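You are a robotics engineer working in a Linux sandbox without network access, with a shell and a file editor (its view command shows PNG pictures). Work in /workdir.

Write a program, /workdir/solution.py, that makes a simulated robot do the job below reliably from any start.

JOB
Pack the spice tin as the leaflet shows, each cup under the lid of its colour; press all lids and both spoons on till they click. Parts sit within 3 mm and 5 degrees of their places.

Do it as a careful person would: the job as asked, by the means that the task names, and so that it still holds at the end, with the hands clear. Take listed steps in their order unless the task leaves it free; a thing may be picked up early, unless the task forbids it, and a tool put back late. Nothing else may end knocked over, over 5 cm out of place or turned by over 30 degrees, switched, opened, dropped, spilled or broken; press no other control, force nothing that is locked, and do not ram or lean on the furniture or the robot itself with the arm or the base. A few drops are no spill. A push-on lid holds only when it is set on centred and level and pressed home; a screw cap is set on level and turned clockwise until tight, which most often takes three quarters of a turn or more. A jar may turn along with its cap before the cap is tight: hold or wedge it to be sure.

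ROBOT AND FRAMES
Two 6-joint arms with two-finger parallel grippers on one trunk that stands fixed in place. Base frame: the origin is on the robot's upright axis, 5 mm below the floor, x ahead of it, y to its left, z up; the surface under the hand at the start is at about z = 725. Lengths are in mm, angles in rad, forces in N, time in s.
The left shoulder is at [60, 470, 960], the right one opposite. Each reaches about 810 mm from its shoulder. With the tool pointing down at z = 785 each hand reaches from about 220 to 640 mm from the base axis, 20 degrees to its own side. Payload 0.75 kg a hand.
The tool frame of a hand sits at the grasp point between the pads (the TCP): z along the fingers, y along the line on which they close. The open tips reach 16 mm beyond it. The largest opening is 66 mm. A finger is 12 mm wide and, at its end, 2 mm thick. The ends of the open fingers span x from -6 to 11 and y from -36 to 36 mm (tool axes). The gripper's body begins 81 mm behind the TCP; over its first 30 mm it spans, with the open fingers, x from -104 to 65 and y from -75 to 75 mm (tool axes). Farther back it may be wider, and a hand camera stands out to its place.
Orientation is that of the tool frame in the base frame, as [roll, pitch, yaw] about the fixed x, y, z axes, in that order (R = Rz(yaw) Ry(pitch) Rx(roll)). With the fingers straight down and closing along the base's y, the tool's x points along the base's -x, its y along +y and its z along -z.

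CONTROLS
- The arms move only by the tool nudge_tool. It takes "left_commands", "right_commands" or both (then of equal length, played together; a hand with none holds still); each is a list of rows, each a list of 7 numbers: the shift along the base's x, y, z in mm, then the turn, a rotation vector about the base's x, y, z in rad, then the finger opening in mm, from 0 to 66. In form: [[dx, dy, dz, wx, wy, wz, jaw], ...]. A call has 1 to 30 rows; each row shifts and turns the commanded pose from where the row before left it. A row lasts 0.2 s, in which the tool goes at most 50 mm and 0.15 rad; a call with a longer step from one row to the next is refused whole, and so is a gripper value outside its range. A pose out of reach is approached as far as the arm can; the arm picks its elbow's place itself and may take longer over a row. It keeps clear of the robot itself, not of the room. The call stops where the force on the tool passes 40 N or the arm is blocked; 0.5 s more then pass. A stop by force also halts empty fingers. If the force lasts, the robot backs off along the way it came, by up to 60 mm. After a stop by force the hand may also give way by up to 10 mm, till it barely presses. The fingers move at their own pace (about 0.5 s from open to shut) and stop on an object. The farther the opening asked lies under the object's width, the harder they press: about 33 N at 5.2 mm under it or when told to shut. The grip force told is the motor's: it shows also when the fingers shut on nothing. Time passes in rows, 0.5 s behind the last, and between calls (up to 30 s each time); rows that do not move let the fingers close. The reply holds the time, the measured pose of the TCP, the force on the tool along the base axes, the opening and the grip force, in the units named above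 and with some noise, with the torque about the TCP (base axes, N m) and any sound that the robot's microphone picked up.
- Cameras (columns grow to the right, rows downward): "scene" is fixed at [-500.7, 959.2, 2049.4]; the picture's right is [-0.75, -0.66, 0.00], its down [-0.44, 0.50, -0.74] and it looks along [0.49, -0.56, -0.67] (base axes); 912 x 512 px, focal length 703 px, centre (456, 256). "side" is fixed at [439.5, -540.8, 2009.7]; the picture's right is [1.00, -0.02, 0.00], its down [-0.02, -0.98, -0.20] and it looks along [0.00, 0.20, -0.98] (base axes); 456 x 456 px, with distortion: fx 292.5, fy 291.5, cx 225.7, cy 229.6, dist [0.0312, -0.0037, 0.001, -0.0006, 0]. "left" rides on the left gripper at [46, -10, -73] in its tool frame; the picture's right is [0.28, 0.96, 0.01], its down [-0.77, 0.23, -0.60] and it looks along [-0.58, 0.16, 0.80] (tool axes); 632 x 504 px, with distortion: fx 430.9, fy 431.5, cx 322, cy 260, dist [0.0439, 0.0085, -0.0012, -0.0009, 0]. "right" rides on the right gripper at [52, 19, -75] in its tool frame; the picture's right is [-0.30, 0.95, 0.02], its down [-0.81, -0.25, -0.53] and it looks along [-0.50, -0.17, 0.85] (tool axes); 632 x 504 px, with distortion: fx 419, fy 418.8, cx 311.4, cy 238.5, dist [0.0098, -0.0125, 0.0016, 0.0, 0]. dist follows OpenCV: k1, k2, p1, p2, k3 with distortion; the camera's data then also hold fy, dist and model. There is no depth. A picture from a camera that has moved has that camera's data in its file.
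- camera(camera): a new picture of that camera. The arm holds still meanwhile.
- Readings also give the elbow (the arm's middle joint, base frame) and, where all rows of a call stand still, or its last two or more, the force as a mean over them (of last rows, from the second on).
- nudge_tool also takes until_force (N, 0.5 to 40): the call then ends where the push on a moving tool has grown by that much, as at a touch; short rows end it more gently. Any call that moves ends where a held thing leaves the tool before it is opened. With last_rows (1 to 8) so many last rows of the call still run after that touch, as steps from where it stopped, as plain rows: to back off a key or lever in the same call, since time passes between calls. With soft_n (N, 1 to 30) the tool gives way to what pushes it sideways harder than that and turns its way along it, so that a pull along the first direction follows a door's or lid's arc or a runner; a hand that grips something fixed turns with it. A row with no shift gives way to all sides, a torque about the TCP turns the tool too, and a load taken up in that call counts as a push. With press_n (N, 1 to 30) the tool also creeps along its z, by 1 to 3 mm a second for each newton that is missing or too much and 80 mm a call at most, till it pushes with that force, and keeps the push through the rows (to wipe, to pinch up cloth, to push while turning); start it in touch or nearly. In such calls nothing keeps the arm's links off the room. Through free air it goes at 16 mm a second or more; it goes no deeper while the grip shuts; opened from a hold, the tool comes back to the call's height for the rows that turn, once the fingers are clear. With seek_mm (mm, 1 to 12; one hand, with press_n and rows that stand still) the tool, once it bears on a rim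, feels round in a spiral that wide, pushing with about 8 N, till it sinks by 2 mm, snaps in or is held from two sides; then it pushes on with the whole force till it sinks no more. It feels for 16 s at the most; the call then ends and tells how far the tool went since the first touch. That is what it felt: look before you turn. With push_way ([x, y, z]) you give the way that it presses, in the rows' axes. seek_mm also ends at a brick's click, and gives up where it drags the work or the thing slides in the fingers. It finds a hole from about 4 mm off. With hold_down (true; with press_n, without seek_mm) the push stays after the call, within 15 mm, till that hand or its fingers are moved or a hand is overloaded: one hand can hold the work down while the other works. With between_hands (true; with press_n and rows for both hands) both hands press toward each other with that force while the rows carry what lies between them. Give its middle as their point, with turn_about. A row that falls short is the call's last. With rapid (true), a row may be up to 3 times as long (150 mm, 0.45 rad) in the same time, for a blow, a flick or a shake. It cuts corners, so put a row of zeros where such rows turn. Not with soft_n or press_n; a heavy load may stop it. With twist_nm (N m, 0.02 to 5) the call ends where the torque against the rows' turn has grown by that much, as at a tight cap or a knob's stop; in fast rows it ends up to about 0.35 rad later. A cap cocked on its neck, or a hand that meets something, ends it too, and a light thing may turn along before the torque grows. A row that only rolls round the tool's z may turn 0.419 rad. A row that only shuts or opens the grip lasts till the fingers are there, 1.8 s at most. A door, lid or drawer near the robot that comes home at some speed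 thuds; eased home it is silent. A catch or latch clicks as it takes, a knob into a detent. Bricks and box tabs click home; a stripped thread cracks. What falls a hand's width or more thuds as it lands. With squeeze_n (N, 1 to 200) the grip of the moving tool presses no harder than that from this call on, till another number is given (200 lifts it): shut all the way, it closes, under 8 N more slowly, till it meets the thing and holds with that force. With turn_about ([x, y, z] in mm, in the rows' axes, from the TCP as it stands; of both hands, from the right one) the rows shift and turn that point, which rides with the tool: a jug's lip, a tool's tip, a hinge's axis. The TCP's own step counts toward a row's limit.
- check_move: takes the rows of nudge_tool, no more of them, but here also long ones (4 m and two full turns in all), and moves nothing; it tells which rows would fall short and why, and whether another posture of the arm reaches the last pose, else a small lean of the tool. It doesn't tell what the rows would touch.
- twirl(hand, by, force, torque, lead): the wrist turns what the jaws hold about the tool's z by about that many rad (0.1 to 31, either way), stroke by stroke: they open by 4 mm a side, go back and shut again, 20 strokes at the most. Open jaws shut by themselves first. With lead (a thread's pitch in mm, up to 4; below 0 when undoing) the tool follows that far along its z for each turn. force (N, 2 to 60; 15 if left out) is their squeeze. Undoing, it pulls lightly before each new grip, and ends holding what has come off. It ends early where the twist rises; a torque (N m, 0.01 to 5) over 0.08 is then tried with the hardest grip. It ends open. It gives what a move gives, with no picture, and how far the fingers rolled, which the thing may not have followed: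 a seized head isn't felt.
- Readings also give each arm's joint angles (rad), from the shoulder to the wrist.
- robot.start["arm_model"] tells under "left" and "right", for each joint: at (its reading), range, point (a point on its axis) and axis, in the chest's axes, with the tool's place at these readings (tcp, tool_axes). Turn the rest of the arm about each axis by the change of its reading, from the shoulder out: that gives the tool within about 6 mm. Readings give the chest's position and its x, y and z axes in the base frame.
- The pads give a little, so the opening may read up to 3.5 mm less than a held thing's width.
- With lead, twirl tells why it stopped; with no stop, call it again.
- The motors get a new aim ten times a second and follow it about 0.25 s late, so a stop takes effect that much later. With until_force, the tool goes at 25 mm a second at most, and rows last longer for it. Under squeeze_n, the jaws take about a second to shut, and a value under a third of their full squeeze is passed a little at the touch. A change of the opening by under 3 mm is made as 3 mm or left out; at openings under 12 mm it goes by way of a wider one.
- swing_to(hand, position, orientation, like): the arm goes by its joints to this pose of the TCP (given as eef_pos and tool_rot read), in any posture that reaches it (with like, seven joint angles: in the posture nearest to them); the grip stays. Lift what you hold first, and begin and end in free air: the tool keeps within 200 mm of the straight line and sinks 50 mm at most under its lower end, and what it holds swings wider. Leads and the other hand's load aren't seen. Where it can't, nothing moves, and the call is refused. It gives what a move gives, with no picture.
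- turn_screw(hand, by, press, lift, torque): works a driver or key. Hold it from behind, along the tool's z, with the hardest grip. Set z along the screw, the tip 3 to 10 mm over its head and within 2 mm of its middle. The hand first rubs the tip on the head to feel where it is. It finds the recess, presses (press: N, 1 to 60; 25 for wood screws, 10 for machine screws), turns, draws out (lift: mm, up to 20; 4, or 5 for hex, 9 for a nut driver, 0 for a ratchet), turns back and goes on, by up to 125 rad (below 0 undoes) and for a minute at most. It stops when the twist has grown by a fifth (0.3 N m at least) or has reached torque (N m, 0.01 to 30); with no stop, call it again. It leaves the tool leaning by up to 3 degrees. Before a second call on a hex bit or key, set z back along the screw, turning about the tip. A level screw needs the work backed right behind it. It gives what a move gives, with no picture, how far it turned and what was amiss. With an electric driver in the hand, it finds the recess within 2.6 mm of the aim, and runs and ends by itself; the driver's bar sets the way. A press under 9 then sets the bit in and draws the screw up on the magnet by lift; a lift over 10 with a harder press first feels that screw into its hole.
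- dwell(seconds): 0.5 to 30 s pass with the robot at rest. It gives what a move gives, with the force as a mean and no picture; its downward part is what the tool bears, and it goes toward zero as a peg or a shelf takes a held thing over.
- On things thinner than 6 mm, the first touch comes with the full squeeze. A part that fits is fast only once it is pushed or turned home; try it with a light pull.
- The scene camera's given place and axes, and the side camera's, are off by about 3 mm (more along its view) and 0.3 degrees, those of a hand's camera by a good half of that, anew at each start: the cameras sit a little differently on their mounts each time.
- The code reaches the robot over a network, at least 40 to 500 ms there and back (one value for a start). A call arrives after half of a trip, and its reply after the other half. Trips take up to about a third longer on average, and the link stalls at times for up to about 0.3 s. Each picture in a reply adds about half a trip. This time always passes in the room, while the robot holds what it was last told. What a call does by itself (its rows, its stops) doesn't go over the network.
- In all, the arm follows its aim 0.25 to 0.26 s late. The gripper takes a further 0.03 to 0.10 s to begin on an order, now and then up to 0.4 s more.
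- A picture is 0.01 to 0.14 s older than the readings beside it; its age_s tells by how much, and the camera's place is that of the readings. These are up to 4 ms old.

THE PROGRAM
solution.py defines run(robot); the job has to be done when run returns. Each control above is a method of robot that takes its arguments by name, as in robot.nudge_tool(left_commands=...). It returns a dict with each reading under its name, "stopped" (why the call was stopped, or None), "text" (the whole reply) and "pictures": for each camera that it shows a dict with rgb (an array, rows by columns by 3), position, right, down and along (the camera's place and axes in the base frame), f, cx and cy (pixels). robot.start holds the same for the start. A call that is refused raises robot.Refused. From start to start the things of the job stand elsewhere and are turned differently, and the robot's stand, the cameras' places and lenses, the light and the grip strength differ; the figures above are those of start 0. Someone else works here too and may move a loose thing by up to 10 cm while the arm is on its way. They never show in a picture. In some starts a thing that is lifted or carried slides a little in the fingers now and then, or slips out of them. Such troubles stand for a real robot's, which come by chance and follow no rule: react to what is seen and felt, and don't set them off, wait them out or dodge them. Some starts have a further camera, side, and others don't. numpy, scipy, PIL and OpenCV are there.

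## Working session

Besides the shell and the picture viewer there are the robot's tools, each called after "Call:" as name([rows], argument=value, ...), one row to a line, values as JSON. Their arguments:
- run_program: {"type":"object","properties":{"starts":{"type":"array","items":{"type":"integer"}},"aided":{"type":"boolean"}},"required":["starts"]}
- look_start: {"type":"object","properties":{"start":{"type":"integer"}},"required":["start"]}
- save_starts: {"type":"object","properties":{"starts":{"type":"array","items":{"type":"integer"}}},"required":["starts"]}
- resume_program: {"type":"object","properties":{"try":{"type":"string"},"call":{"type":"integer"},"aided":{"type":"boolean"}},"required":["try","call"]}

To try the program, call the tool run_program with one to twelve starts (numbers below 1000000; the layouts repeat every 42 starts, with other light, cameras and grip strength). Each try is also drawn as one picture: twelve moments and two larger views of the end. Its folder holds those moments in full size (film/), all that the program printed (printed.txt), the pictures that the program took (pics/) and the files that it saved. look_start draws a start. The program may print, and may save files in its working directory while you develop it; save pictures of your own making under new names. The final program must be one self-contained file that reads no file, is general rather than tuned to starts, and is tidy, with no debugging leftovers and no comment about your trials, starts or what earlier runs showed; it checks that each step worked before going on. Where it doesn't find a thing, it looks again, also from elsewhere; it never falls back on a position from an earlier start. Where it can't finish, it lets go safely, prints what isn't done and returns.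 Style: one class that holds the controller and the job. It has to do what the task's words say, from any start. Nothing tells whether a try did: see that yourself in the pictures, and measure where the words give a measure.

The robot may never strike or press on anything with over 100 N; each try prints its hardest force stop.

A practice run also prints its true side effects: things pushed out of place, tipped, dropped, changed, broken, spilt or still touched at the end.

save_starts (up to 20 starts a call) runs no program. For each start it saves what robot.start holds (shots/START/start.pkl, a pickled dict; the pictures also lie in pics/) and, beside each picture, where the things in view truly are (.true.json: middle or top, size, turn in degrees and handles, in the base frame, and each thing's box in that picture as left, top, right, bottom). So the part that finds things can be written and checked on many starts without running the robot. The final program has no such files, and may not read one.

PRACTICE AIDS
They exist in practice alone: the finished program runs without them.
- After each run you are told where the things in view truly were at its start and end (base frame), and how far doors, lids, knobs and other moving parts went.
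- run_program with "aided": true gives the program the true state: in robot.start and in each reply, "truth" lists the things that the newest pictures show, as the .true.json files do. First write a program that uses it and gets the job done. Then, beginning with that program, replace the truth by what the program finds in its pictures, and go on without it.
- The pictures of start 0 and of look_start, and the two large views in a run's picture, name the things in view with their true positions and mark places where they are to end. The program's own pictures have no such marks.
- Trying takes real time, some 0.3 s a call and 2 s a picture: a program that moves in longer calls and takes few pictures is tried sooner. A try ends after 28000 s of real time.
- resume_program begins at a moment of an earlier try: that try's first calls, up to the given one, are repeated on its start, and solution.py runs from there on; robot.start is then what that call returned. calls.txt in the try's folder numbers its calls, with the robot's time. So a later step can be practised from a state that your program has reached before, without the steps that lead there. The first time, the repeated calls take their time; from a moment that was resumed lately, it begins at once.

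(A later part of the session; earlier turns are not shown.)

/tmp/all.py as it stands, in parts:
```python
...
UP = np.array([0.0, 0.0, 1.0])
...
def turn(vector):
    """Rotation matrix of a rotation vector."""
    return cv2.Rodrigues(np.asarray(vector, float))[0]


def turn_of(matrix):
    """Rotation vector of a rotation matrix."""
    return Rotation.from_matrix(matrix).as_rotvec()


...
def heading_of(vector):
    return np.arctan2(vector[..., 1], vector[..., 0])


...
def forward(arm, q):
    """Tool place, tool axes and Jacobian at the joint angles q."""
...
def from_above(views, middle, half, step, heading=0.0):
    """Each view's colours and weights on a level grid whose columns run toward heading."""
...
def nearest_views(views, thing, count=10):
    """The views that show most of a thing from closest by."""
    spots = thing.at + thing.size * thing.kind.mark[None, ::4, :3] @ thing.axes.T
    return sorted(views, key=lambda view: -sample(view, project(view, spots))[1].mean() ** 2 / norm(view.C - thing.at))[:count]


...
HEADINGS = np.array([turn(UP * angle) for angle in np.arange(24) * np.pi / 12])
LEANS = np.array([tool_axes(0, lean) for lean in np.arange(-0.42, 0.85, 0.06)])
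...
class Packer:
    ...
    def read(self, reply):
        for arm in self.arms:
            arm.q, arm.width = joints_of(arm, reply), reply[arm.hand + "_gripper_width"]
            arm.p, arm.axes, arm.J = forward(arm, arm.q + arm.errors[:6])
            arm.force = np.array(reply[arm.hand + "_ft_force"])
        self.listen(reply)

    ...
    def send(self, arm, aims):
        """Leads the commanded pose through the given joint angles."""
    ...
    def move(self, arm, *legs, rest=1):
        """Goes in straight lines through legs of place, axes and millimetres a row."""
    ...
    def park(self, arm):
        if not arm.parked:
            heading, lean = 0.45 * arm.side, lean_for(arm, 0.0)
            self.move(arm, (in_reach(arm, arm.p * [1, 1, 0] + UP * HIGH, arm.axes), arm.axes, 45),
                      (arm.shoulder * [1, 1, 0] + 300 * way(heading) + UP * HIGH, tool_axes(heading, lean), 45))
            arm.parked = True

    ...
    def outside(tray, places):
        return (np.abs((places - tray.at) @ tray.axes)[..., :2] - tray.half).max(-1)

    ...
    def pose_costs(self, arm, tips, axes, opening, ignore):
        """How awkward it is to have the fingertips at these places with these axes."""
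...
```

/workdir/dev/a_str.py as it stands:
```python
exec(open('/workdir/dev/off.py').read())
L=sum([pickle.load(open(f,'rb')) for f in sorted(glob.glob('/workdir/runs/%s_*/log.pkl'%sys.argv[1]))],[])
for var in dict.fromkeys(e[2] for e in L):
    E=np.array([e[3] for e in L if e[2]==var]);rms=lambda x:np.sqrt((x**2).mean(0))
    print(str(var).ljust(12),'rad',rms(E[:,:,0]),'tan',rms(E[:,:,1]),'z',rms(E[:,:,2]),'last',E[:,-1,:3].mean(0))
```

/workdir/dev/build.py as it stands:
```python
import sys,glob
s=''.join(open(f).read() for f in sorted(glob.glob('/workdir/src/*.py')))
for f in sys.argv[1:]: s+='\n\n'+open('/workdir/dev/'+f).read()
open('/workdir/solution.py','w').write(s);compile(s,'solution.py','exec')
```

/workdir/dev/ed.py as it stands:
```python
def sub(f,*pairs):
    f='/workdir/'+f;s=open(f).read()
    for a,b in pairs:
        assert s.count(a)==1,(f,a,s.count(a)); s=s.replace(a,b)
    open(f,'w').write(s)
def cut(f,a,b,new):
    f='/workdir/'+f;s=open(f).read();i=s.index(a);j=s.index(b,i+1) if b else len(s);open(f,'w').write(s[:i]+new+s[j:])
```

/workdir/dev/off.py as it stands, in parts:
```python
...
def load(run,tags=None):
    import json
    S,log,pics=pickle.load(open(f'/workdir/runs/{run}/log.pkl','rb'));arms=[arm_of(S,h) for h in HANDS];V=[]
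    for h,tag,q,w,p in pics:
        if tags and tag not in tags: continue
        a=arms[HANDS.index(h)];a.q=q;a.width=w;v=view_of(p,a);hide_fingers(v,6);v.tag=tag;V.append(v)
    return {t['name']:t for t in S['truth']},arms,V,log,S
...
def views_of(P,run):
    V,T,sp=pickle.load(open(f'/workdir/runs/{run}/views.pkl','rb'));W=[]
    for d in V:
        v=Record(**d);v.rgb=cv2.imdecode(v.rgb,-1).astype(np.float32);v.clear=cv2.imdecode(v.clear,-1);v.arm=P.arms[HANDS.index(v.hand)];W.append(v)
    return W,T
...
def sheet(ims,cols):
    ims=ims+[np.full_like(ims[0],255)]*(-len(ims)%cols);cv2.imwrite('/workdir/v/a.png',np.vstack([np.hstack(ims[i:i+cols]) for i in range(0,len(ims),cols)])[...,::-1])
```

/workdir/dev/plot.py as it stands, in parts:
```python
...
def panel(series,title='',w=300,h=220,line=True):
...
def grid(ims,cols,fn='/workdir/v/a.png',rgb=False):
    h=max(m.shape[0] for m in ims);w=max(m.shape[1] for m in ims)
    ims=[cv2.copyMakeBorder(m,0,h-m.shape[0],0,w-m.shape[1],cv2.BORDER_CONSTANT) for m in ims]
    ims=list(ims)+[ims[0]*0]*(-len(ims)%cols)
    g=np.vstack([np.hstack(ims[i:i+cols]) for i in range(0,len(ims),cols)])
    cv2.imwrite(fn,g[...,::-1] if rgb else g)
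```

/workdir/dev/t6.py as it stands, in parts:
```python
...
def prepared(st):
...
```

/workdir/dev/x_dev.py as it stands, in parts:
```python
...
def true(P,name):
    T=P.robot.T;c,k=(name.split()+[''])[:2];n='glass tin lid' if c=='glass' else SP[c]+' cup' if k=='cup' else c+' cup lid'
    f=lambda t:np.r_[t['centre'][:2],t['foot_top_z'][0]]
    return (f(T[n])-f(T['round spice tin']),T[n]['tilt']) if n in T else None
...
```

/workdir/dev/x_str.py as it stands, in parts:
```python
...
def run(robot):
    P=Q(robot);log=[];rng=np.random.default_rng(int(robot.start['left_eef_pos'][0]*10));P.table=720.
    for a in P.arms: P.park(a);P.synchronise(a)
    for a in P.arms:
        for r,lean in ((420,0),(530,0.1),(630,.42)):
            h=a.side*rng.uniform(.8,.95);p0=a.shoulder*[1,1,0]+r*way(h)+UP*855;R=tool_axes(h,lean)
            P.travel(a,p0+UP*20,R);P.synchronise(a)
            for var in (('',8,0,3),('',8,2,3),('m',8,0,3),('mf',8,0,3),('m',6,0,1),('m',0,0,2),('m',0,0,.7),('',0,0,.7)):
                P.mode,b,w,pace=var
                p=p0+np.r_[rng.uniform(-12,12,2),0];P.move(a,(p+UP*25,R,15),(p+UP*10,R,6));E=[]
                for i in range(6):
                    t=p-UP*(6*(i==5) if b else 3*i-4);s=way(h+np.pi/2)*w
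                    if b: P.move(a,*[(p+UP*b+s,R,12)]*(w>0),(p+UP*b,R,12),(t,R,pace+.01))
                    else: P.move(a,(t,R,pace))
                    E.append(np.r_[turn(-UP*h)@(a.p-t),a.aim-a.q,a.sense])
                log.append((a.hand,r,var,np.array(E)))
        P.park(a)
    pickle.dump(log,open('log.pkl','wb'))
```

Call:
run_program(starts=[0,12], aided=true)

```text
start 0: the program ran to its end; ended at 637 s after 354 calls; force stops 0; side effects: none; picture: runs/039_start0/film.png
truly, at the start (base frame, mm): round spice tin middle [425.0, -130.0, 754.0], turned 1.0 degrees; salt cup middle [438.0, -470.0, 747.0], turned -66.0 degrees; turmeric cup middle [562.0, -338.0, 747.0], turned -172.0 degrees; mustard cup middle [493.0, -369.0, 747.0], turned -179.0 degrees; chilli cup middle [495.0, -303.0, 747.0], turned 42.0 degrees; cardamom cup middle [529.0, -441.0, 747.0], turned 22.0 degrees; masala cup middle [423.0, -315.0, 747.0], turned -122.0 degrees; cumin cup middle [397.0, -383.0, 747.0], turned 148.0 degrees; white cup lid middle [498.0, 296.0, 739.0], turned 113.0 degrees; yellow cup lid middle [579.0, 277.0, 739.0], turned -145.0 degrees; black cup lid middle [527.0, 230.0, 739.0], turned -134.0 degrees; red cup lid middle [433.0, 237.0, 739.0], turned 148.0 degrees; green cup lid middle [554.0, 338.0, 739.0], turned -153.0 degrees; orange cup lid middle [441.0, 376.0, 739.0], turned -38.0 degrees; brown cup lid middle [437.0, 307.0, 739.0], turned 89.0 degrees; glass tin lid middle [479.0, 94.0, 747.0], turned -168.0 degrees
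truly, at the end (base frame, mm): round spice tin middle [425.0, -130.0, 754.0], turned 1.0 degrees; salt cup middle [438.0, -470.0, 747.0], turned -66.0 degrees; turmeric cup middle [562.0, -338.0, 747.0], turned -172.0 degrees; mustard cup middle [493.0, -369.0, 747.0], turned -179.0 degrees; chilli cup middle [495.0, -303.0, 747.0], turned 42.0 degrees; cardamom cup middle [529.0, -441.0, 747.0], turned 22.0 degrees; masala cup middle [423.0, -315.0, 747.0], turned -122.0 degrees; cumin cup middle [397.0, -383.0, 747.0], turned 148.0 degrees; white cup lid middle [498.0, 296.0, 739.0], turned 113.0 degrees; yellow cup lid middle [579.0, 277.0, 739.0], turned -145.0 degrees; black cup lid middle [527.0, 230.0, 739.0], turned -134.0 degrees; red cup lid middle [433.0, 237.0, 739.0], turned 148.0 degrees; green cup lid middle [554.0, 338.0, 739.0], turned -153.0 degrees; orange cup lid middle [441.0, 376.0, 739.0], turned -38.0 degrees; brown cup lid middle [437.0, 307.0, 739.0], turned 89.0 degrees; glass tin lid middle [479.0, 94.0, 747.0], turned -168.0 degrees

start 12: the program ran to its end; ended at 652 s after 354 calls; force stops 0; side effects: none; picture: runs/039_start12/film.png
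truly, at the start (base frame, mm): round spice tin middle [523.0, -34.0, 753.0], turned -90.0 degrees; salt cup middle [398.0, -236.0, 745.0], turned -36.0 degrees; turmeric cup middle [475.0, -344.0, 745.0], turned 84.0 degrees; mustard cup middle [493.0, -270.0, 745.0], turned -137.0 degrees; chilli cup middle [550.0, -322.0, 745.0], turned 16.0 degrees; cardamom cup middle [397.0, -328.0, 745.0], turned 65.0 degrees; masala cup middle [562.0, -248.0, 745.0], turned 51.0 degrees; cumin cup middle [474.0, -204.0, 745.0], turned -9.0 degrees; white cup lid middle [584.0, 472.0, 737.0], turned -44.0 degrees; yellow cup lid middle [570.0, 345.0, 737.0], turned 10.0 degrees; black cup lid middle [619.0, 410.0, 737.0], turned -124.0 degrees; red cup lid middle [508.0, 491.0, 737.0], turned -155.0 degrees; green cup lid middle [543.0, 421.0, 737.0], turned -60.0 degrees; orange cup lid middle [498.0, 361.0, 737.0], turned 164.0 degrees; brown cup lid middle [471.0, 425.0, 737.0], turned -48.0 degrees; glass tin lid middle [524.0, 191.0, 745.0], turned -33.0 degrees
truly, at the end (base frame, mm): round spice tin middle [523.0, -34.0, 753.0], turned -90.0 degrees; salt cup middle [398.0, -236.0, 745.0], turned -36.0 degrees; turmeric cup middle [475.0, -344.0, 745.0], turned 84.0 degrees; mustard cup middle [493.0, -270.0, 745.0], turned -137.0 degrees; chilli cup middle [550.0, -322.0, 745.0], turned 16.0 degrees; cardamom cup middle [397.0, -328.0, 745.0], turned 65.0 degrees; masala cup middle [562.0, -248.0, 745.0], turned 51.0 degrees; cumin cup middle [474.0, -204.0, 745.0], turned -9.0 degrees; white cup lid middle [584.0, 472.0, 737.0], turned -44.0 degrees; yellow cup lid middle [570.0, 345.0, 737.0], turned 10.0 degrees; black cup lid middle [619.0, 410.0, 737.0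], turned -124.0 degrees; red cup lid middle [508.0, 491.0, 737.0], turned -155.0 degrees; green cup lid middle [543.0, 421.0, 737.0], turned -60.0 degrees; orange cup lid middle [498.0, 361.0, 737.0], turned 164.0 degrees; brown cup lid middle [471.0, 425.0, 737.0], turned -48.0 degrees; glass tin lid middle [524.0, 191.0, 745.0], turned -33.0 degrees
```

```bash
cd /workdir && python dev/a_str.py 039
```

```text
('', 8, 0, 3) rad [0.63 0.96 0.94 0.93 1.12 1.02] tan [0.48 0.39 0.47 0.65 0.69 0.6 ] z [1.27 0.97 2.49 1.74 1.54 1.94] last [0.53 0.08 1.49]
('', 8, 2, 3) rad [0.69 0.74 0.95 0.81 0.65 0.69] tan [0.72 0.62 0.56 0.53 0.8  0.62] z [0.83 0.84 1.2  0.55 1.15 0.45] last [ 0.24  0.24 -0.  ]
('m', 8, 0, 3) rad [0.66 0.89 1.05 1.63 1.41 0.68] tan [0.49 0.43 0.45 0.41 0.49 0.45] z [0.46 2.05 2.62 1.12 2.14 1.62] last [0.22 0.28 1.08]
('mf', 8, 0, 3) rad [0.57 0.81 1.41 1.21 1.2  1.2 ] tan [0.81 0.57 0.68 0.84 0.62 0.52] z [0.92 1.2  1.47 1.46 2.52 2.21] last [0.86 0.14 1.8 ]
('m', 6, 0, 1) rad [1.03 0.78 1.31 0.76 0.69 0.87] tan [0.51 0.33 0.37 0.28 0.38 0.41] z [1.16 1.29 1.38 1.23 1.12 1.78] last [ 0.43 -0.05  1.42]
('m', 0, 0, 2) rad [0.49 0.45 0.61 0.77 0.53 0.85] tan [0.3  0.26 0.31 0.3  0.26 0.3 ] z [1.16 0.7  0.64 1.41 0.82 1.34] last [ 0.38 -0.03  0.73]
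('m', 0, 0, 0.7) rad [0.52 0.71 0.64 0.63 0.84 0.71] tan [0.62 0.39 0.39 0.36 0.3  0.35] z [1.13 1.28 1.19 1.21 0.97 1.28] last [0.26 0.02 0.17]
('', 0, 0, 0.7) rad [1.27 0.88 1.01 0.72 0.88 0.63] tan [0.56 0.39 0.44 0.39 0.45 0.46] z [1.27 1.24 0.93 1.15 1.43 0.96] last [-0.2 -0.   0. ]
```

```bash
cd /workdir && python - <<'E'
exec(open('/workdir/dev/ed.py').read())
cut('dev/x_str.py',"            for var in","        P.park(a)\n    pickle",'''            P.mode='m'
            for var in (('m',3,0),('m',2,0),('t',3,.5),('t',3,.9),('t',1.5,.5),('t',1.5,.9),('j',2,.6),('t',2,0)):
                k,dz,g=var
                p=p0+np.r_[rng.uniform(-12,12,2),0];o=np.r_[rng.normal(size=2),0]*(g>0 or k=='m');P.move(a,(p+UP*30+o,R,15),(p+UP*12+o,R,6));E=[]
                for i in range(7):
                    t=p+UP*(12-dz*(i+1));J=forward(a,a.aim)[2]
                    if k=='m': P.move(a,(t,R,2))
                    else:
                        d=np.linalg.solve(J,np.r_[g*(t-a.p)[:2],-dz,0,0,0])
                        if k=='j':
                            e=d[0]/g;d1=a.q[0]+e+.0015*np.clip(e/.0015,-1,1)-a.aim[0]-d[0]
                            d+=np.linalg.solve(J,np.r_[J[:3,0]*d1,0,0,0])
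                        P.send(a,[a.aim+d/2,a.aim+d,a.aim+d])
                    E.append(np.r_[turn(-UP*h)@(a.p-t),turn(-UP*h)@turn_of(a.axes@R.T),a.aim-a.q])
                log.append((a.hand,r,var,np.array(E)))
''')
E
python dev/build.py x_str.py
```

```text
(no output)
```

Call:
run_program(starts=[0,12], aided=true)

```text
start 0: the program ran to its end; ended at 514 s after 402 calls; force stops 0; side effects: none; picture: runs/040_start0/film.png
truly, at the start (base frame, mm): round spice tin middle [425.0, -130.0, 754.0], turned 1.0 degrees; salt cup middle [438.0, -470.0, 747.0], turned -66.0 degrees; turmeric cup middle [562.0, -338.0, 747.0], turned -172.0 degrees; mustard cup middle [493.0, -369.0, 747.0], turned -179.0 degrees; chilli cup middle [495.0, -303.0, 747.0], turned 42.0 degrees; cardamom cup middle [529.0, -441.0, 747.0], turned 22.0 degrees; masala cup middle [423.0, -315.0, 747.0], turned -122.0 degrees; cumin cup middle [397.0, -383.0, 747.0], turned 148.0 degrees; white cup lid middle [498.0, 296.0, 739.0], turned 113.0 degrees; yellow cup lid middle [579.0, 277.0, 739.0], turned -145.0 degrees; black cup lid middle [527.0, 230.0, 739.0], turned -134.0 degrees; red cup lid middle [433.0, 237.0, 739.0], turned 148.0 degrees; green cup lid middle [554.0, 338.0, 739.0], turned -153.0 degrees; orange cup lid middle [441.0, 376.0, 739.0], turned -38.0 degrees; brown cup lid middle [437.0, 307.0, 739.0], turned 89.0 degrees; glass tin lid middle [479.0, 94.0, 747.0], turned -168.0 degrees
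truly, at the end (base frame, mm): round spice tin middle [453.0, -141.0, 754.0], turned 1.0 degrees; salt cup middle [438.0, -470.0, 747.0], turned -66.0 degrees; turmeric cup middle [562.0, -338.0, 747.0], turned -172.0 degrees; mustard cup middle [493.0, -369.0, 747.0], turned -179.0 degrees; chilli cup middle [495.0, -303.0, 747.0], turned 42.0 degrees; cardamom cup middle [529.0, -441.0, 747.0], turned 22.0 degrees; masala cup middle [423.0, -315.0, 747.0], turned -122.0 degrees; cumin cup middle [397.0, -383.0, 747.0], turned 148.0 degrees; white cup lid middle [498.0, 296.0, 739.0], turned 113.0 degrees; yellow cup lid middle [579.0, 277.0, 739.0], turned -145.0 degrees; black cup lid middle [527.0, 230.0, 739.0], turned -134.0 degrees; red cup lid middle [433.0, 237.0, 739.0], turned 148.0 degrees; green cup lid middle [554.0, 338.0, 739.0], turned -153.0 degrees; orange cup lid middle [441.0, 376.0, 739.0], turned -38.0 degrees; brown cup lid middle [437.0, 307.0, 739.0], turned 89.0 degrees; glass tin lid middle [479.0, 94.0, 747.0], turned -168.0 degrees

start 12: the program ran to its end; ended at 535 s after 402 calls; force stops 0; side effects: none; picture: runs/040_start12/film.png
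truly, at the start (base frame, mm): round spice tin middle [523.0, -34.0, 753.0], turned -90.0 degrees; salt cup middle [398.0, -236.0, 745.0], turned -36.0 degrees; turmeric cup middle [475.0, -344.0, 745.0], turned 84.0 degrees; mustard cup middle [493.0, -270.0, 745.0], turned -137.0 degrees; chilli cup middle [550.0, -322.0, 745.0], turned 16.0 degrees; cardamom cup middle [397.0, -328.0, 745.0], turned 65.0 degrees; masala cup middle [562.0, -248.0, 745.0], turned 51.0 degrees; cumin cup middle [474.0, -204.0, 745.0], turned -9.0 degrees; white cup lid middle [584.0, 472.0, 737.0], turned -44.0 degrees; yellow cup lid middle [570.0, 345.0, 737.0], turned 10.0 degrees; black cup lid middle [619.0, 410.0, 737.0], turned -124.0 degrees; red cup lid middle [508.0, 491.0, 737.0], turned -155.0 degrees; green cup lid middle [543.0, 421.0, 737.0], turned -60.0 degrees; orange cup lid middle [498.0, 361.0, 737.0], turned 164.0 degrees; brown cup lid middle [471.0, 425.0, 737.0], turned -48.0 degrees; glass tin lid middle [524.0, 191.0, 745.0], turned -33.0 degrees
truly, at the end (base frame, mm): round spice tin middle [523.0, -34.0, 753.0], turned -90.0 degrees; salt cup middle [398.0, -236.0, 745.0], turned -36.0 degrees; turmeric cup middle [475.0, -344.0, 745.0], turned 84.0 degrees; mustard cup middle [493.0, -270.0, 745.0], turned -137.0 degrees; chilli cup middle [550.0, -322.0, 745.0], turned 16.0 degrees; cardamom cup middle [397.0, -328.0, 745.0], turned 65.0 degrees; masala cup middle [562.0, -248.0, 745.0], turned 51.0 degrees; cumin cup middle [474.0, -204.0, 745.0], turned -9.0 degrees; white cup lid middle [584.0, 472.0, 737.0], turned -44.0 degrees; yellow cup lid middle [570.0, 345.0, 737.0], turned 10.0 degrees; black cup lid middle [619.0, 410.0, 737.0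], turned -124.0 degrees; red cup lid middle [508.0, 491.0, 737.0], turned -155.0 degrees; green cup lid middle [543.0, 421.0, 737.0], turned -60.0 degrees; orange cup lid middle [498.0, 361.0, 737.0], turned 164.0 degrees; brown cup lid middle [471.0, 425.0, 737.0], turned -48.0 degrees; glass tin lid middle [524.0, 191.0, 745.0], turned -33.0 degrees
```

```bash
cd /workdir && python dev/a_str.py 040 | cut -c1-112; python -c "
exec(open('/workdir/dev/off.py').read())
L=sum([pickle.load(open(f,'rb')) for f in sorted(glob.glob('/workdir/runs/040_*/log.pkl'))],[]);ims=[]
for c,nm in ((0,'rad'),(4,'pitch')):
  for var in dict.fromkeys(e[2] for e in L):
    ims.append(panel([(np.arange(7),e[3][:,c]) for e in L if e[2]==var],str(var)+nm,w=330,h=200))
grid(ims,4)
"
```

```text
('m', 3, 0)  rad [0.71 0.87 0.78 0.28 0.61 0.61 0.51] tan [0.74 0.55 0.51 0.4  0.42 0.32 0.33] z [1.22 1.38 0.93
('m', 2, 0)  rad [0.65 0.52 0.59 0.69 0.78 0.51 0.48] tan [0.52 0.26 0.32 0.25 0.28 0.31 0.33] z [1.02 1.05 0.48
('t', 3, 0.5) rad [0.83 0.57 0.53 0.56 0.77 0.58 0.69] tan [0.88 0.55 0.52 0.48 0.45 0.42 0.45] z [1.1  1.22 0.8
('t', 3, 0.9) rad [0.7  0.52 0.5  0.65 0.82 0.87 0.77] tan [0.7  0.67 0.64 0.7  0.57 0.42 0.51] z [1.72 1.02 1.1
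('t', 1.5, 0.5) rad [0.83 0.71 0.44 0.47 0.52 0.3  0.8 ] tan [0.67 0.49 0.49 0.53 0.52 0.52 0.41] z [1.76 1.36 1
('t', 1.5, 0.9) rad [0.86 0.89 0.83 0.88 0.64 0.92 0.6 ] tan [0.89 0.55 0.69 0.66 0.63 0.4  0.4 ] z [1.51 1.6  1
('j', 2, 0.6) rad [1.54 0.91 0.79 0.7  0.79 0.77 1.18] tan [0.96 0.61 0.59 0.46 0.42 0.51 0.49] z [1.61 2.12 2.4
('t', 2, 0)  rad [1.6  1.37 1.42 1.54 1.58 1.37 1.33] tan [0.67 0.63 0.63 0.73 0.69 0.72 0.66] z [1.82 1.72 1.84
```

View /workdir/v/a.png

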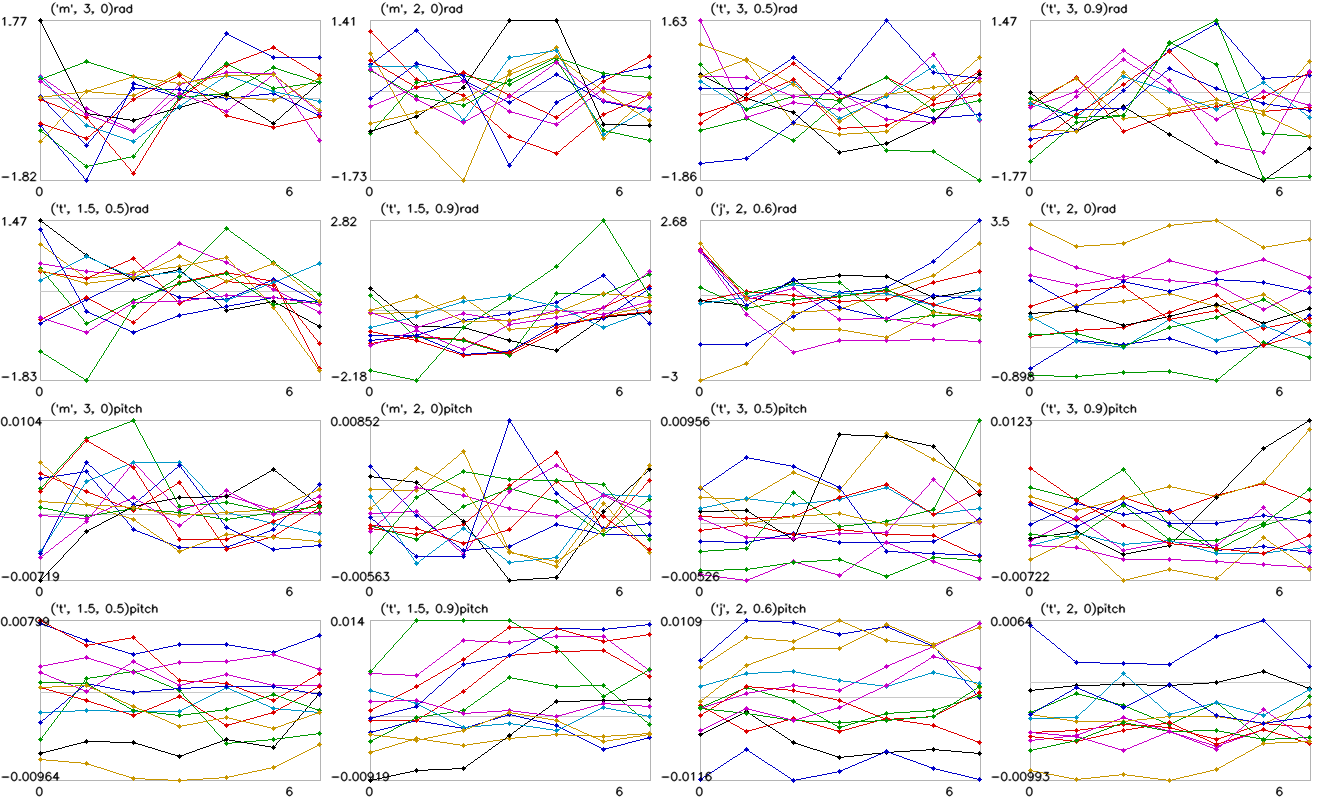

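```bash
cd /workdir && cut -c1-130 runs/033_start19/printed.txt; for s in 19 24 36; do echo == $s; grep -E "slipped|cup " runs/032_start$s/printed.txt | cut -c1-90 | head -24; done
```

```text
grip 174 [ 506.1 -227.6  760.4] w 38.6 0.1 [507.0, -222.0, 736.0] 0 176.0
3 176 [ 504.6 -227.7  761.6] w 38.9 0.1 [506.0, -222.0, 736.0] 0 177.0
6 178 [ 505.6 -227.5  764.3] w 38.9 0.1 [507.0, -221.0, 739.0] 0 177.0
12 180 [ 505.9 -227.5  772.9] w 39.1 0.1 [507.0, -221.0, 747.0] 1 177.0
25 182 [ 506.8 -227.   785.5] w 39.1 0.0 [508.0, -221.0, 760.0] 1 177.0
55 184 [ 504.5 -228.6  814.2] w 39.1 0.0 [506.0, -222.0, 789.0] 1 177.0
grip 196 [ 508.6 -225.3  760.6] w 38.4 0.1 [510.0, -220.0, 736.0] 0 177.0
3 198 [ 508.2 -225.5  760.8] w 38.4 0.1 [510.0, -220.0, 736.0] 0 177.0
6 200 [ 507.5 -225.8  765.3] w 38.4 0.1 [509.0, -220.0, 740.0] 0 178.0
12 202 [ 508.5 -224.6  772.3] w 39.1 0.0 [516.0, -213.0, 740.0] 11 -178.0
25 204 [ 509.4 -225.7  787.3] w 49.0 0.2 [523.0, -204.0, 736.0] 0 -165.0
grip 214 [ 522.4 -210.   760.4] w 36.6 0.0 [523.0, -204.0, 736.0] 0 -165.0
3 216 [ 522.6 -210.4  761.3] w 36.8 0.2 [523.0, -205.0, 736.0] 1 -166.0
6 218 [ 522.5 -209.7  766.2] w 36.8 0.0 [523.0, -204.0, 741.0] 0 -165.0
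12 220 [ 520.2 -210.3  770.3] w 36.8 0.1 [521.0, -205.0, 745.0] 0 -165.0
25 222 [ 521.5 -209.6  784.2] w 36.8 0.0 [522.0, -204.0, 759.0] 0 -165.0
55 224 [ 523.5 -209.3  817.1] w 36.8 0.1 [524.0, -203.0, 792.0] 1 -166.0
== 19
82-114 white cup r1/30 ok 
114-136 yellow cup r0/6 ok 1.0
136-165 black cup r1/24 ok 1.0
  TROUBLE 175 put the red cup slipped from the fingers
  seek 176 180 red cup [-16.9 -12.3  -0.8]
165-180 red cup r3/42 -- 1.0
  TROUBLE 189 put the red cup slipped from the fingers
  seek 190 194 red cup [ 84.4 -94.   -1.3]
180-194 red cup r3/42 -- 1.0
194-221 red cup r3/42 ok 171.7
221-248 green cup r3/48 ok 176.2
248-277 orange cup r4/42 ok 178.8
  seek 280 284 brown cup [-13.7  77.4   0.5]
277-284 brown cup r3/36 -- 178.8
  TROUBLE 284 _transfer the brown cup was moved
284-310 brown cup r3/36 ok 116.2
== 24
93-131 white cup r1/36 ok 
131-164 yellow cup r0/12 ok 3.6
164-190 black cup r1/24 ok 3.6
  seek 253 271 red cup [0. 0. 0.]
190-271 red cup r4/48 -- 3.6
  TROUBLE 271 _transfer the red cup was not found
  seek 275 292 red cup [0. 0. 0.]
271-292 red cup r4/48 -- 3.6
  TROUBLE 292 _transfer the red cup was not found
  seek 296 313 red cup [0. 0. 0.]
292-313 red cup r4/48 -- 3.6
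  TROUBLE 313 _transfer the red cup was not found
  seek 317 334 red cup [0. 0. 0.]
313-334 red cup r4/48 -- 3.6
  TROUBLE 334 _transfer the red cup was not found
  seek 338 355 red cup [0. 0. 0.]
334-355 red cup r4/48 -- 3.6
  TROUBLE 355 _transfer the red cup was not found
  seek 359 376 red cup [0. 0. 0.]
355-376 red cup r4/48 -- 3.6
  TROUBLE 376 _transfer the red cup was not found
  seek 380 397 red cup [0. 0. 0.]
376-397 red cup r4/48 -- 3.6
  TROUBLE 397 _transfer the red cup was not found
== 36
66-99 white cup r0/0 ok 
99-123 yellow cup r0/0 ok 1.4
123-151 black cup r0/0 ok 1.4
151-163 red cup r0/0 -- 1.4
  seek 166 170 red cup [-11.4 -65.9   1.4]
163-170 red cup r0/0 -- 1.4
  TROUBLE 170 _transfer the red cup was moved
170-195 red cup r0/0 ok 1.5
195-225 green cup r0/0 ok 2.0
225-251 orange cup r0/0 ok 2.0
251-273 brown cup r0/0 ok 2.0
```

```bash
cd /workdir && python -c "
import sys;sys.argv=['x'];__name__='y'
exec(open('/workdir/dev/t6.py').read())
ims=[]
for st in (11,19,24,36):
    P=prepared(st);V,T=views_of(P,f'032_start{st}');c=np.mean([s.at for s in P.spoons],0)
    print(st,P.table,[(s.at,round(heading_of(s.axes[:,0]),2),P.outside(P.trays[1],s.at+np.outer([-36,-16,24],s.axes[:,0]))) for s in P.spoons])
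    A=list(from_above(nearest_views(V,P.spoons[0],3),c+UP*10,90,.4,-np.pi/2));im=sum(a*w[...,None]**3 for a,w in A)/(sum(w**3 for a,w in A)[...,None]+1e-9);ims.append(im[::-1].clip(0,255).astype(np.uint8))
    for s in P.spoons:
      for a in P.arms:
        axes=s.axes@HEADINGS[:,None]@LEANS
        print('  ',a.hand,P.pose_costs(a,s.at+24*s.axes[:,0]+UP*4,axes,34,s).min(1).round())
sheet(ims,4)
"
```

```text
11 725.4651958481958 [(array([227.98, 192.54, 730.68]), np.float64(1.64), array([-24.62, -26.11, -29.08])), (array([240.32, 105.63, 730.17]), np.float64(-1.43), array([-27.43, -27.41, -27.36]))]
   right [696.  inf  inf  inf  inf  inf  inf  inf  inf  inf  inf  inf  inf  inf  inf  inf  inf  inf  inf  inf  inf  inf 629. 578.]
   left [657.  inf  inf  inf 446.   1.   1.   1.   2.  30. 397. 551. 558. 563. 564. 198.  34.   1.   1.   3.  89. 431. 539. 539.]
   right [ inf 322.  24.   3.   4.   6.   5.  92. 300. 396. 514. 561. 416.  70.  10.   6.   6. 131. 129. 130. 350.  inf  inf  inf]
   left [517. 321.  23.   2.   1.   0.   0.   1.   1.  42. 338. 528.  inf  inf  inf 330.   4.   2.   1.   1.   1.   4. 127. 447.]
19 713.4579438728127 [(array([360.84, 245.96, 717.89]), np.float64(1.54), array([-13.73, -18.26, -27.32])), (array([385.74, 136.22, 717.7 ]), np.float64(-1.37), array([-24.57, -24.52, -24.43]))]
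   right [inf inf inf inf inf inf inf inf inf inf inf inf inf inf inf inf inf inf inf inf inf inf inf inf]
   left [ 1.  1.  2. inf inf inf  1.  1.  1.  0.  0.  0.  0.  0.  0.  0.  0.  0.  0.  0.  0.  0.  0.  1.]
   right [inf inf inf inf inf inf inf  7.  3.  2.  8. 10. inf inf inf inf inf inf inf inf inf inf inf inf]
   left [ 0.  0.  0.  0.  0.  0.  0.  0.  0.  0.  1.  1.  1. inf inf inf  1.  1.  1.  1.  0.  0.  0.  0.]
24 717.332350071294 [(array([482.35, 133.25, 721.89]), np.float64(-1.74), array([-28.76, -28.97, -29.41])), (array([492.99, 219.09, 722.27]), np.float64(1.39), array([-24.22, -24.23, -24.26]))]
   right [inf inf inf inf inf inf inf inf inf inf 28. 42. inf inf inf inf inf inf inf inf inf inf inf inf]
   left [ 0.  0.  0.  0.  0.  0.  0.  0.  0.  0.  0.  1.  1.  1.  1. inf inf inf  1.  1.  1.  1.  0.  0.]
   right [inf inf inf inf inf inf inf inf inf inf inf inf inf inf inf inf inf inf inf inf inf inf inf inf]
   left [ 1.  1.  1.  1. inf inf inf  1.  1.  1.  0.  0.  0.  0.  0.  0.  0.  0.  0.  0.  0.  0.  0.  0.]
36 719.6329317931992 [(array([395.01,  70.7 , 722.35]), np.float64(-2.06), array([-36.65, -33.19, -26.28])), (array([357.37, -21.47, 722.29]), np.float64(-1.88), array([-23.18, -23.47, -24.03]))]
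   right [inf inf 43. 10.  8. inf inf inf  2.  1.  3.  5.  9. 41. 31. 10.  6. inf inf inf  2.  2. inf inf]
   left [ 8.  5.  3.  1.  0.  0.  0.  0.  0.  1.  3.  6.  8.  7.  3. inf inf inf inf  1.  1.  1.  3.  6.]
   right [inf  1.  1.  1.  0.  0.  0.  0.  0.  0.  0.  0.  0.  0.  0.  0.  0.  0.  1.  1.  1.  1. inf inf]
   left [ 1.  0.  0.  0.  0.  0.  0.  1.  3. inf  3.  1.  1.  1. inf inf inf  1.  1.  1.  3. inf  3.  1.]
```

View /workdir/v/a.png

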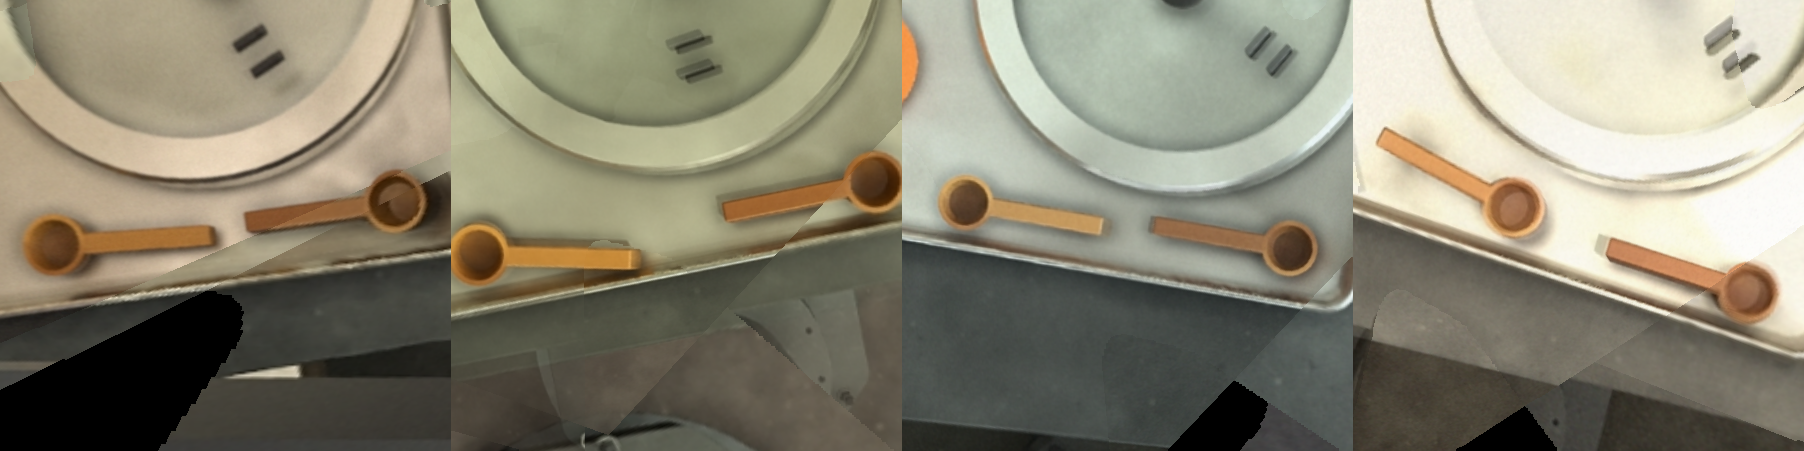

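```bash
cd /workdir && ls v | grep -i -E "leaf|lf" ; ls v | head -60 | tr '\n' ' '; grep -h -o '"name": "[^"]*spoon[^"]*"' shots/*/pics/*.true.json | sort | uniq -c; python -c "
import pickle
for s in (11,19,24,36): print(pickle.load(open(f'/workdir/runs/032_start{s}/views.pkl','rb'))[2])" | cut -c1-600
```

```text
leaf.py
a.png b.png ba_006_start0.pkl ba_006_start12.pkl ba_006_start5.pkl c14_11.pkl c14_2.pkl c14_24.pkl c14_27.pkl c14_30.pkl c14_9.pkl cal0.pkl cal12.pkl cal5.pkl fing.pkl leaf.py mont.py reach.py sh.py src_028 t.py tr.sh tr10.pkl tr11.pkl tr12.pkl tr19.pkl tr23.pkl tr24.pkl tr25.pkl tr28.pkl tr36.pkl tr38.pkl tr8.pkl tr9.pkl []
[]
[]
[]
```

```bash
cd /workdir && cat v/leaf.py | cut -c1-200; ls runs/00[3-6]*/pics | head -40 | tr '\n' ' '; python -c "
import json
j=json.load(open('/workdir/shots/0/pics/000_scene.true.json'));j=j if isinstance(j,list) else j['things'];print([t['name'] for t in j])"
```

```text
from PIL import Image
import pickle,json,numpy as np,cv2
tiles=[]
for i in range(40):
    d=pickle.load(open(f'/workdir/shots/{i}/start.pkl','rb'))
    t=json.load(open(f'/workdir/shots/{i}/pics/000_scene.true.json'))['things']
    t={x['name']:x for x in t}
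    p=d['pictures'].get('side')
    print(i,p['position'],p['along'],p['f'],p['rgb'].shape,d['pictures']['scene']['f'],d['pictures']['scene']['rgb'].shape,d['left_eef_pos'],d['right_eef_pos'],d['right_tool_rot'],d['pictures']['left'
    tiles.append(cv2.resize(p['rgb'],(380,380)))
Image.fromarray(np.vstack([np.hstack(tiles[r*5:r*5+5]) for r in range(4)])).save('v/a.png')
runs/003_start4/pics: 000_left.json 000_left.png 000_right.json 000_right.png 000_scene.json 000_scene.png 000_side.json 000_side.png  runs/004_start0/pics: 000_left.json 000_left.png 000_right.json 000_right.png 000_scene.json 000_scene.png 000_side.json 000_side.png 002_right.json 002_right.png 040_right.json 040_right.png 042_right.json 042_right.png 044_right.json 044_right.png 046_left.json 046_left.png 049_left.json 049_left.png 051_left.json 051_left.png 053_left.json 053_left.png 056_left.json 056_left.png 058_left.json 058_left.png 060_left.json ['round spice tin', 'salt cup', 'turmeric cup', 'mustard cup', 'chilli cup', 'cardamom cup', 'masala cup', 'cumin cup', 'white cup lid', 'yellow cup lid', 'black cup lid', 'red cup lid', 'green cup lid', 'orange cup lid', 'brown cup lid', 'glass tin lid']
```

```bash
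cd /workdir && python -c "
exec(open('/workdir/dev/off.py').read())
F=sorted(glob.glob('/workdir/runs/00[45]_start0/pics/*_right.png'))
print(len(F));ims=[]
for f in F[:24]:
    im=cv2.resize(cv2.imread(f)[...,::-1],(220,175));cv2.putText(im,f.split('/')[-3][:3]+f.split('/')[-1][:3],(3,15),0,.5,(255,0,255));ims.append(im)
sheet(ims,6)
"
```

```text
6
```

View /workdir/v/a.png

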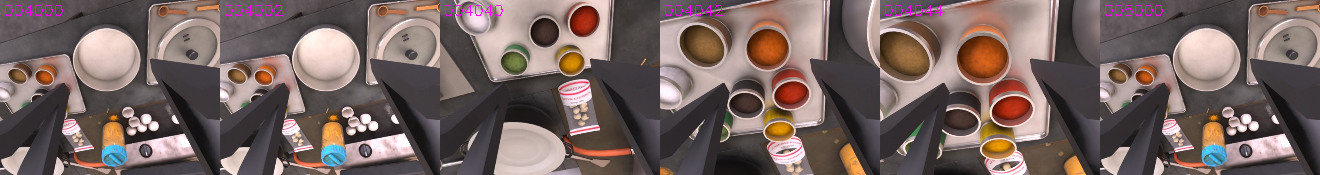

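```bash
cd /workdir && python -c "
exec(open('/workdir/dev/off.py').read())
F=sorted(glob.glob('/workdir/runs/006_start*/pics/*_right.png'))
print(len(F));ims=[]
for f in F[:60]:
    im=cv2.resize(cv2.imread(f)[...,::-1],(150,120));cv2.putText(im,f.split('/')[-3][9:]+':'+f.split('/')[-1][:3],(3,15),0,.5,(255,0,255));ims.append(im)
sheet(ims,10)
"
```

```text
273
```

View /workdir/v/a.png

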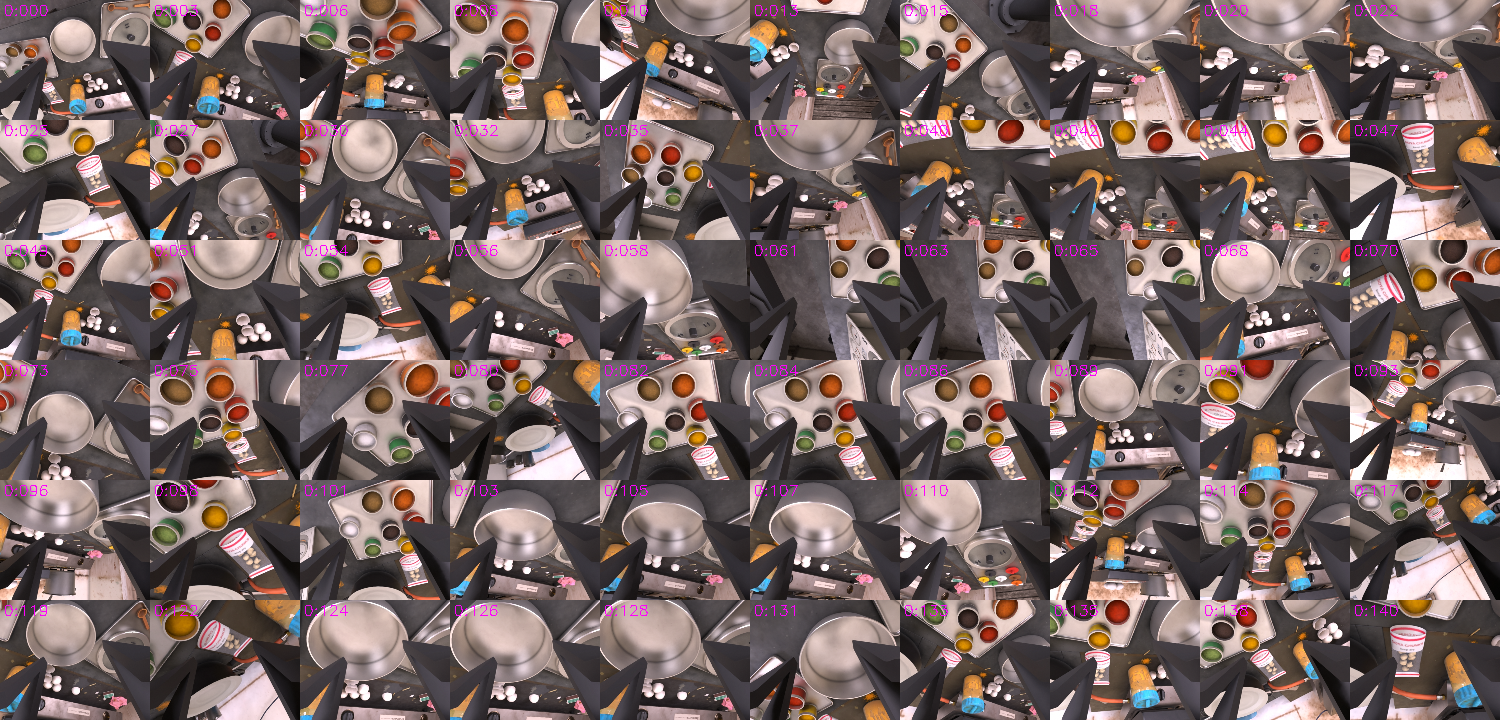

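```bash
cd /workdir && grep -n -i "leaf" dev/*.py | cut -c1-260; ls runs/*/ | grep -i leaf | head; ls runs/014_start9 runs/029_start9 | head -30 | tr '\n' ' '
```

```text
runs/014_start9: calls.txt film film.png log.pkl pics printed.txt solution.py  runs/029_start9: calls.txt film film.png pics printed.txt solution.py state_66.pkl trace.txt views.pkl 
```

```bash
cd /workdir && cat dev/x_surv.py dev/x_surv2.py | cut -c1-200; ls runs/014_start9/pics/*.png | xargs -n1 basename | tr '\n' ' '
```

```text
import pickle
def gaze(arm,spot,height,swing,lean):
    axes=tool_axes(bearing(arm,spot)+swing*arm.side,lean)
    ray=axes@arm.eye_axes@[0,-0.2,1];eye=axes@arm.eye
    place=spot+ray*(height+eye[2]-spot[2])/ray[2]-eye
    while stretch(arm,place,axes)>REACH-5: place=place-5*way(bearing(arm,place))
    return place,axes
def run(robot):
    P=Packer(robot);P.read(robot.start);log=[];pics=[];T={t['name']:t for t in robot.start.get('truth',[])}
    def mv(a,*legs,**k):
        q=a.q;ok=P.move(a,*legs,**k);log.append((a.hand,a.p-legs[-1][0],a.aim-a.q,a.sense.copy(),a.q,a.q-q,a.J,a.force))
        if not ok or norm(a.p-legs[-1][0])>30 or norm(turn_of(a.axes@legs[-1][1].T))>.2: raise Trouble(str((ok,a.hand,a.p,legs[-1][0],a.q)))
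    def cam(a,tag): pics.append((a.hand,tag,a.q,a.width,robot.camera(camera=a.hand)['pictures'][a.hand]))
    def park(a): mv(a,(a.p*[1,1,0]+UP*HIGH-30*way(bearing(a,a.p)),a.axes,45),(a.shoulder*[1,1,0]+300*way(a.side*.45)+UP*HIGH,tool_axes(a.side*.45,0),45))
    try:
        for a in P.arms: park(a);P.synchronise(a)
        for a in P.arms:
            for x,y,swing,lean in ((400,470,-.6,-.3),(560,450,.5,-.1),(560,270,-.8,0),(380,280,.9,-.3),(370,80,-.5,-.2),(540,60,.4,.1),(450,-120,-.3,.15)):
                mv(a,(*gaze(a,np.array([x,-a.side*y,720.]),HIGH,swing,lean),45),rest=2);cam(a,'high')
            f=lambda n:np.mean([t['centre'] for k,t in T.items() if k.endswith(n)],0)*[1,1,0]+UP*720 if T else np.array([450,-a.side*200,720.])
            tin,glass=f('spice tin'),f('glass tin lid');own=f('cup') if a is P.right else f('cup lid')
            mid=(tin+own)/2 if a is P.right else glass
            for spot,z,swing,lean in ((glass if a is P.right else tin,230,.3,.45),(tin,150,-.2,.5),(tin,190,.8,.1),(mid,170,-1.1,0),(mid,200,1.3,-.25),(own,140,0,.3),(own,170,-.7,-.25),(own,200,.7,-.1
                mv(a,(*gaze(a,spot,720+z,swing,lean),45),rest=2);cam(a,'low')
            if a is P.left:
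                for spot,z,swing,lean in ((glass+[-115,50,0],100,0,.1),(glass+[-115,-40,0],100,.5,.3)):
                    mv(a,(*gaze(a,spot,720+z,swing,lean),45),rest=2);cam(a,'close')
            park(a)
    except Trouble as e: print('ABORT',e)
    pickle.dump((robot.start,log,pics),open('log.pkl','wb'));print(len(log),np.max([norm(e[1]) for e in log]))
def keep(P):
    V=[]
    for v in P.views:
        d={k:v.__dict__[k] for k in ('K','slop','q','width','p','axes','C','R','J')};d['hand']=v.arm.hand
        d['rgb']=cv2.imencode('.png',v.rgb.clip(0,255).round().astype(np.uint8))[1];d['clear']=cv2.imencode('.png',v.clear)[1];V.append(d)
    pickle.dump((V,P.robot.T,P.robot.spoons),open('views.pkl','wb'))
def run(robot):
    P=Dev(Spy(robot));t=time.process_time()
    try: P.survey()
    finally: keep(P)
    P.save('survey')
    e=[(t.at-P.tin.at)-true(P,t.name)[0] for t in P.parts[:15] if true(P,t.name)]
    print('size %.3f cpu %.0f'%(P.size,time.process_time()-t),'max err',np.abs(e).max(0),len(e),'spoons',np.array([[s.score,s.support] for s in P.spoons]).ravel()*10,np.array([min([norm((s.at-P.tin.at
000_left.png 000_right.png 000_scene.png 000_side.png 007_right.png 010_right.png 012_right.png 015_right.png 017_right.png 020_right.png 022_right.png 025_right.png 027_right.png 030_right.png 032_right.png 035_right.png 037_right.png 040_right.png 042_right.png 046_left.png 049_left.png 051_left.png 054_left.png 056_left.png 059_left.png 061_left.png 064_left.png 066_left.png 069_left.png 071_left.png 074_left.png 076_left.png 079_left.png 081_left.png 084_left.png 086_left.png 
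```

```bash
cd /workdir && for r in runs/*; do echo -n "$(basename $r):$(ls $r/pics/*.png 2>/dev/null | wc -l) "; done; echo; grep -l -i "leaf" runs/*/solution.py | head -3; python -c "
exec(open('/workdir/dev/off.py').read())
ims=[]
for s in range(0,40,2):
    im=cv2.imread(f'/workdir/shots/{s}/pics/000_scene.png')[...,::-1];im=cv2.resize(im,(380,213),interpolation=cv2.INTER_AREA);cv2.putText(im,str(s),(3,15),0,.5,(255,0,255));ims.append(im)
sheet(ims,4)
"; ls pics | head
```

```text
003_start4:4 004_start0:17 005_start0:4 006_start0:184 006_start12:184 006_start5:184 007_start0:4 009_start0:19 010_start0:17 011_start0:4 012_start0:4 012_start12:4 012_start9:4 013_start0:4 014_start11:34 014_start2:36 014_start24:36 014_start27:36 014_start30:36 014_start9:36 015_start11:4 016_start35:55 017_start35:1 018_start35:3 019_start35:4 020_start35:4 021_start0:4 021_start2:4 021_start35:4 022_start35:8 023_start35:11 024_start35:1 025_start35:43 026_start35:8 027_start35:2 028_start35:8 029_start10:34 029_start11:34 029_start12:34 029_start19:34 029_start23:37 029_start24:34 029_start25:34 029_start28:34 029_start36:34 029_start38:34 029_start8:34 029_start9:34 030_start24:2 031_start24:4 032_start11:106 032_start19:146 032_start24:153 032_start36:140 033_start19:20 034_start11:4 035_start0:4 035_start12:4 035_start9:4 036_start0:4 037_start0:4 038_start0:4 039_start0:4 039_start12:4 040_start0:4 040_start12:4 
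runs/009_start0/solution.py
runs/016_start35/solution.py
runs/017_start35/solution.py
```

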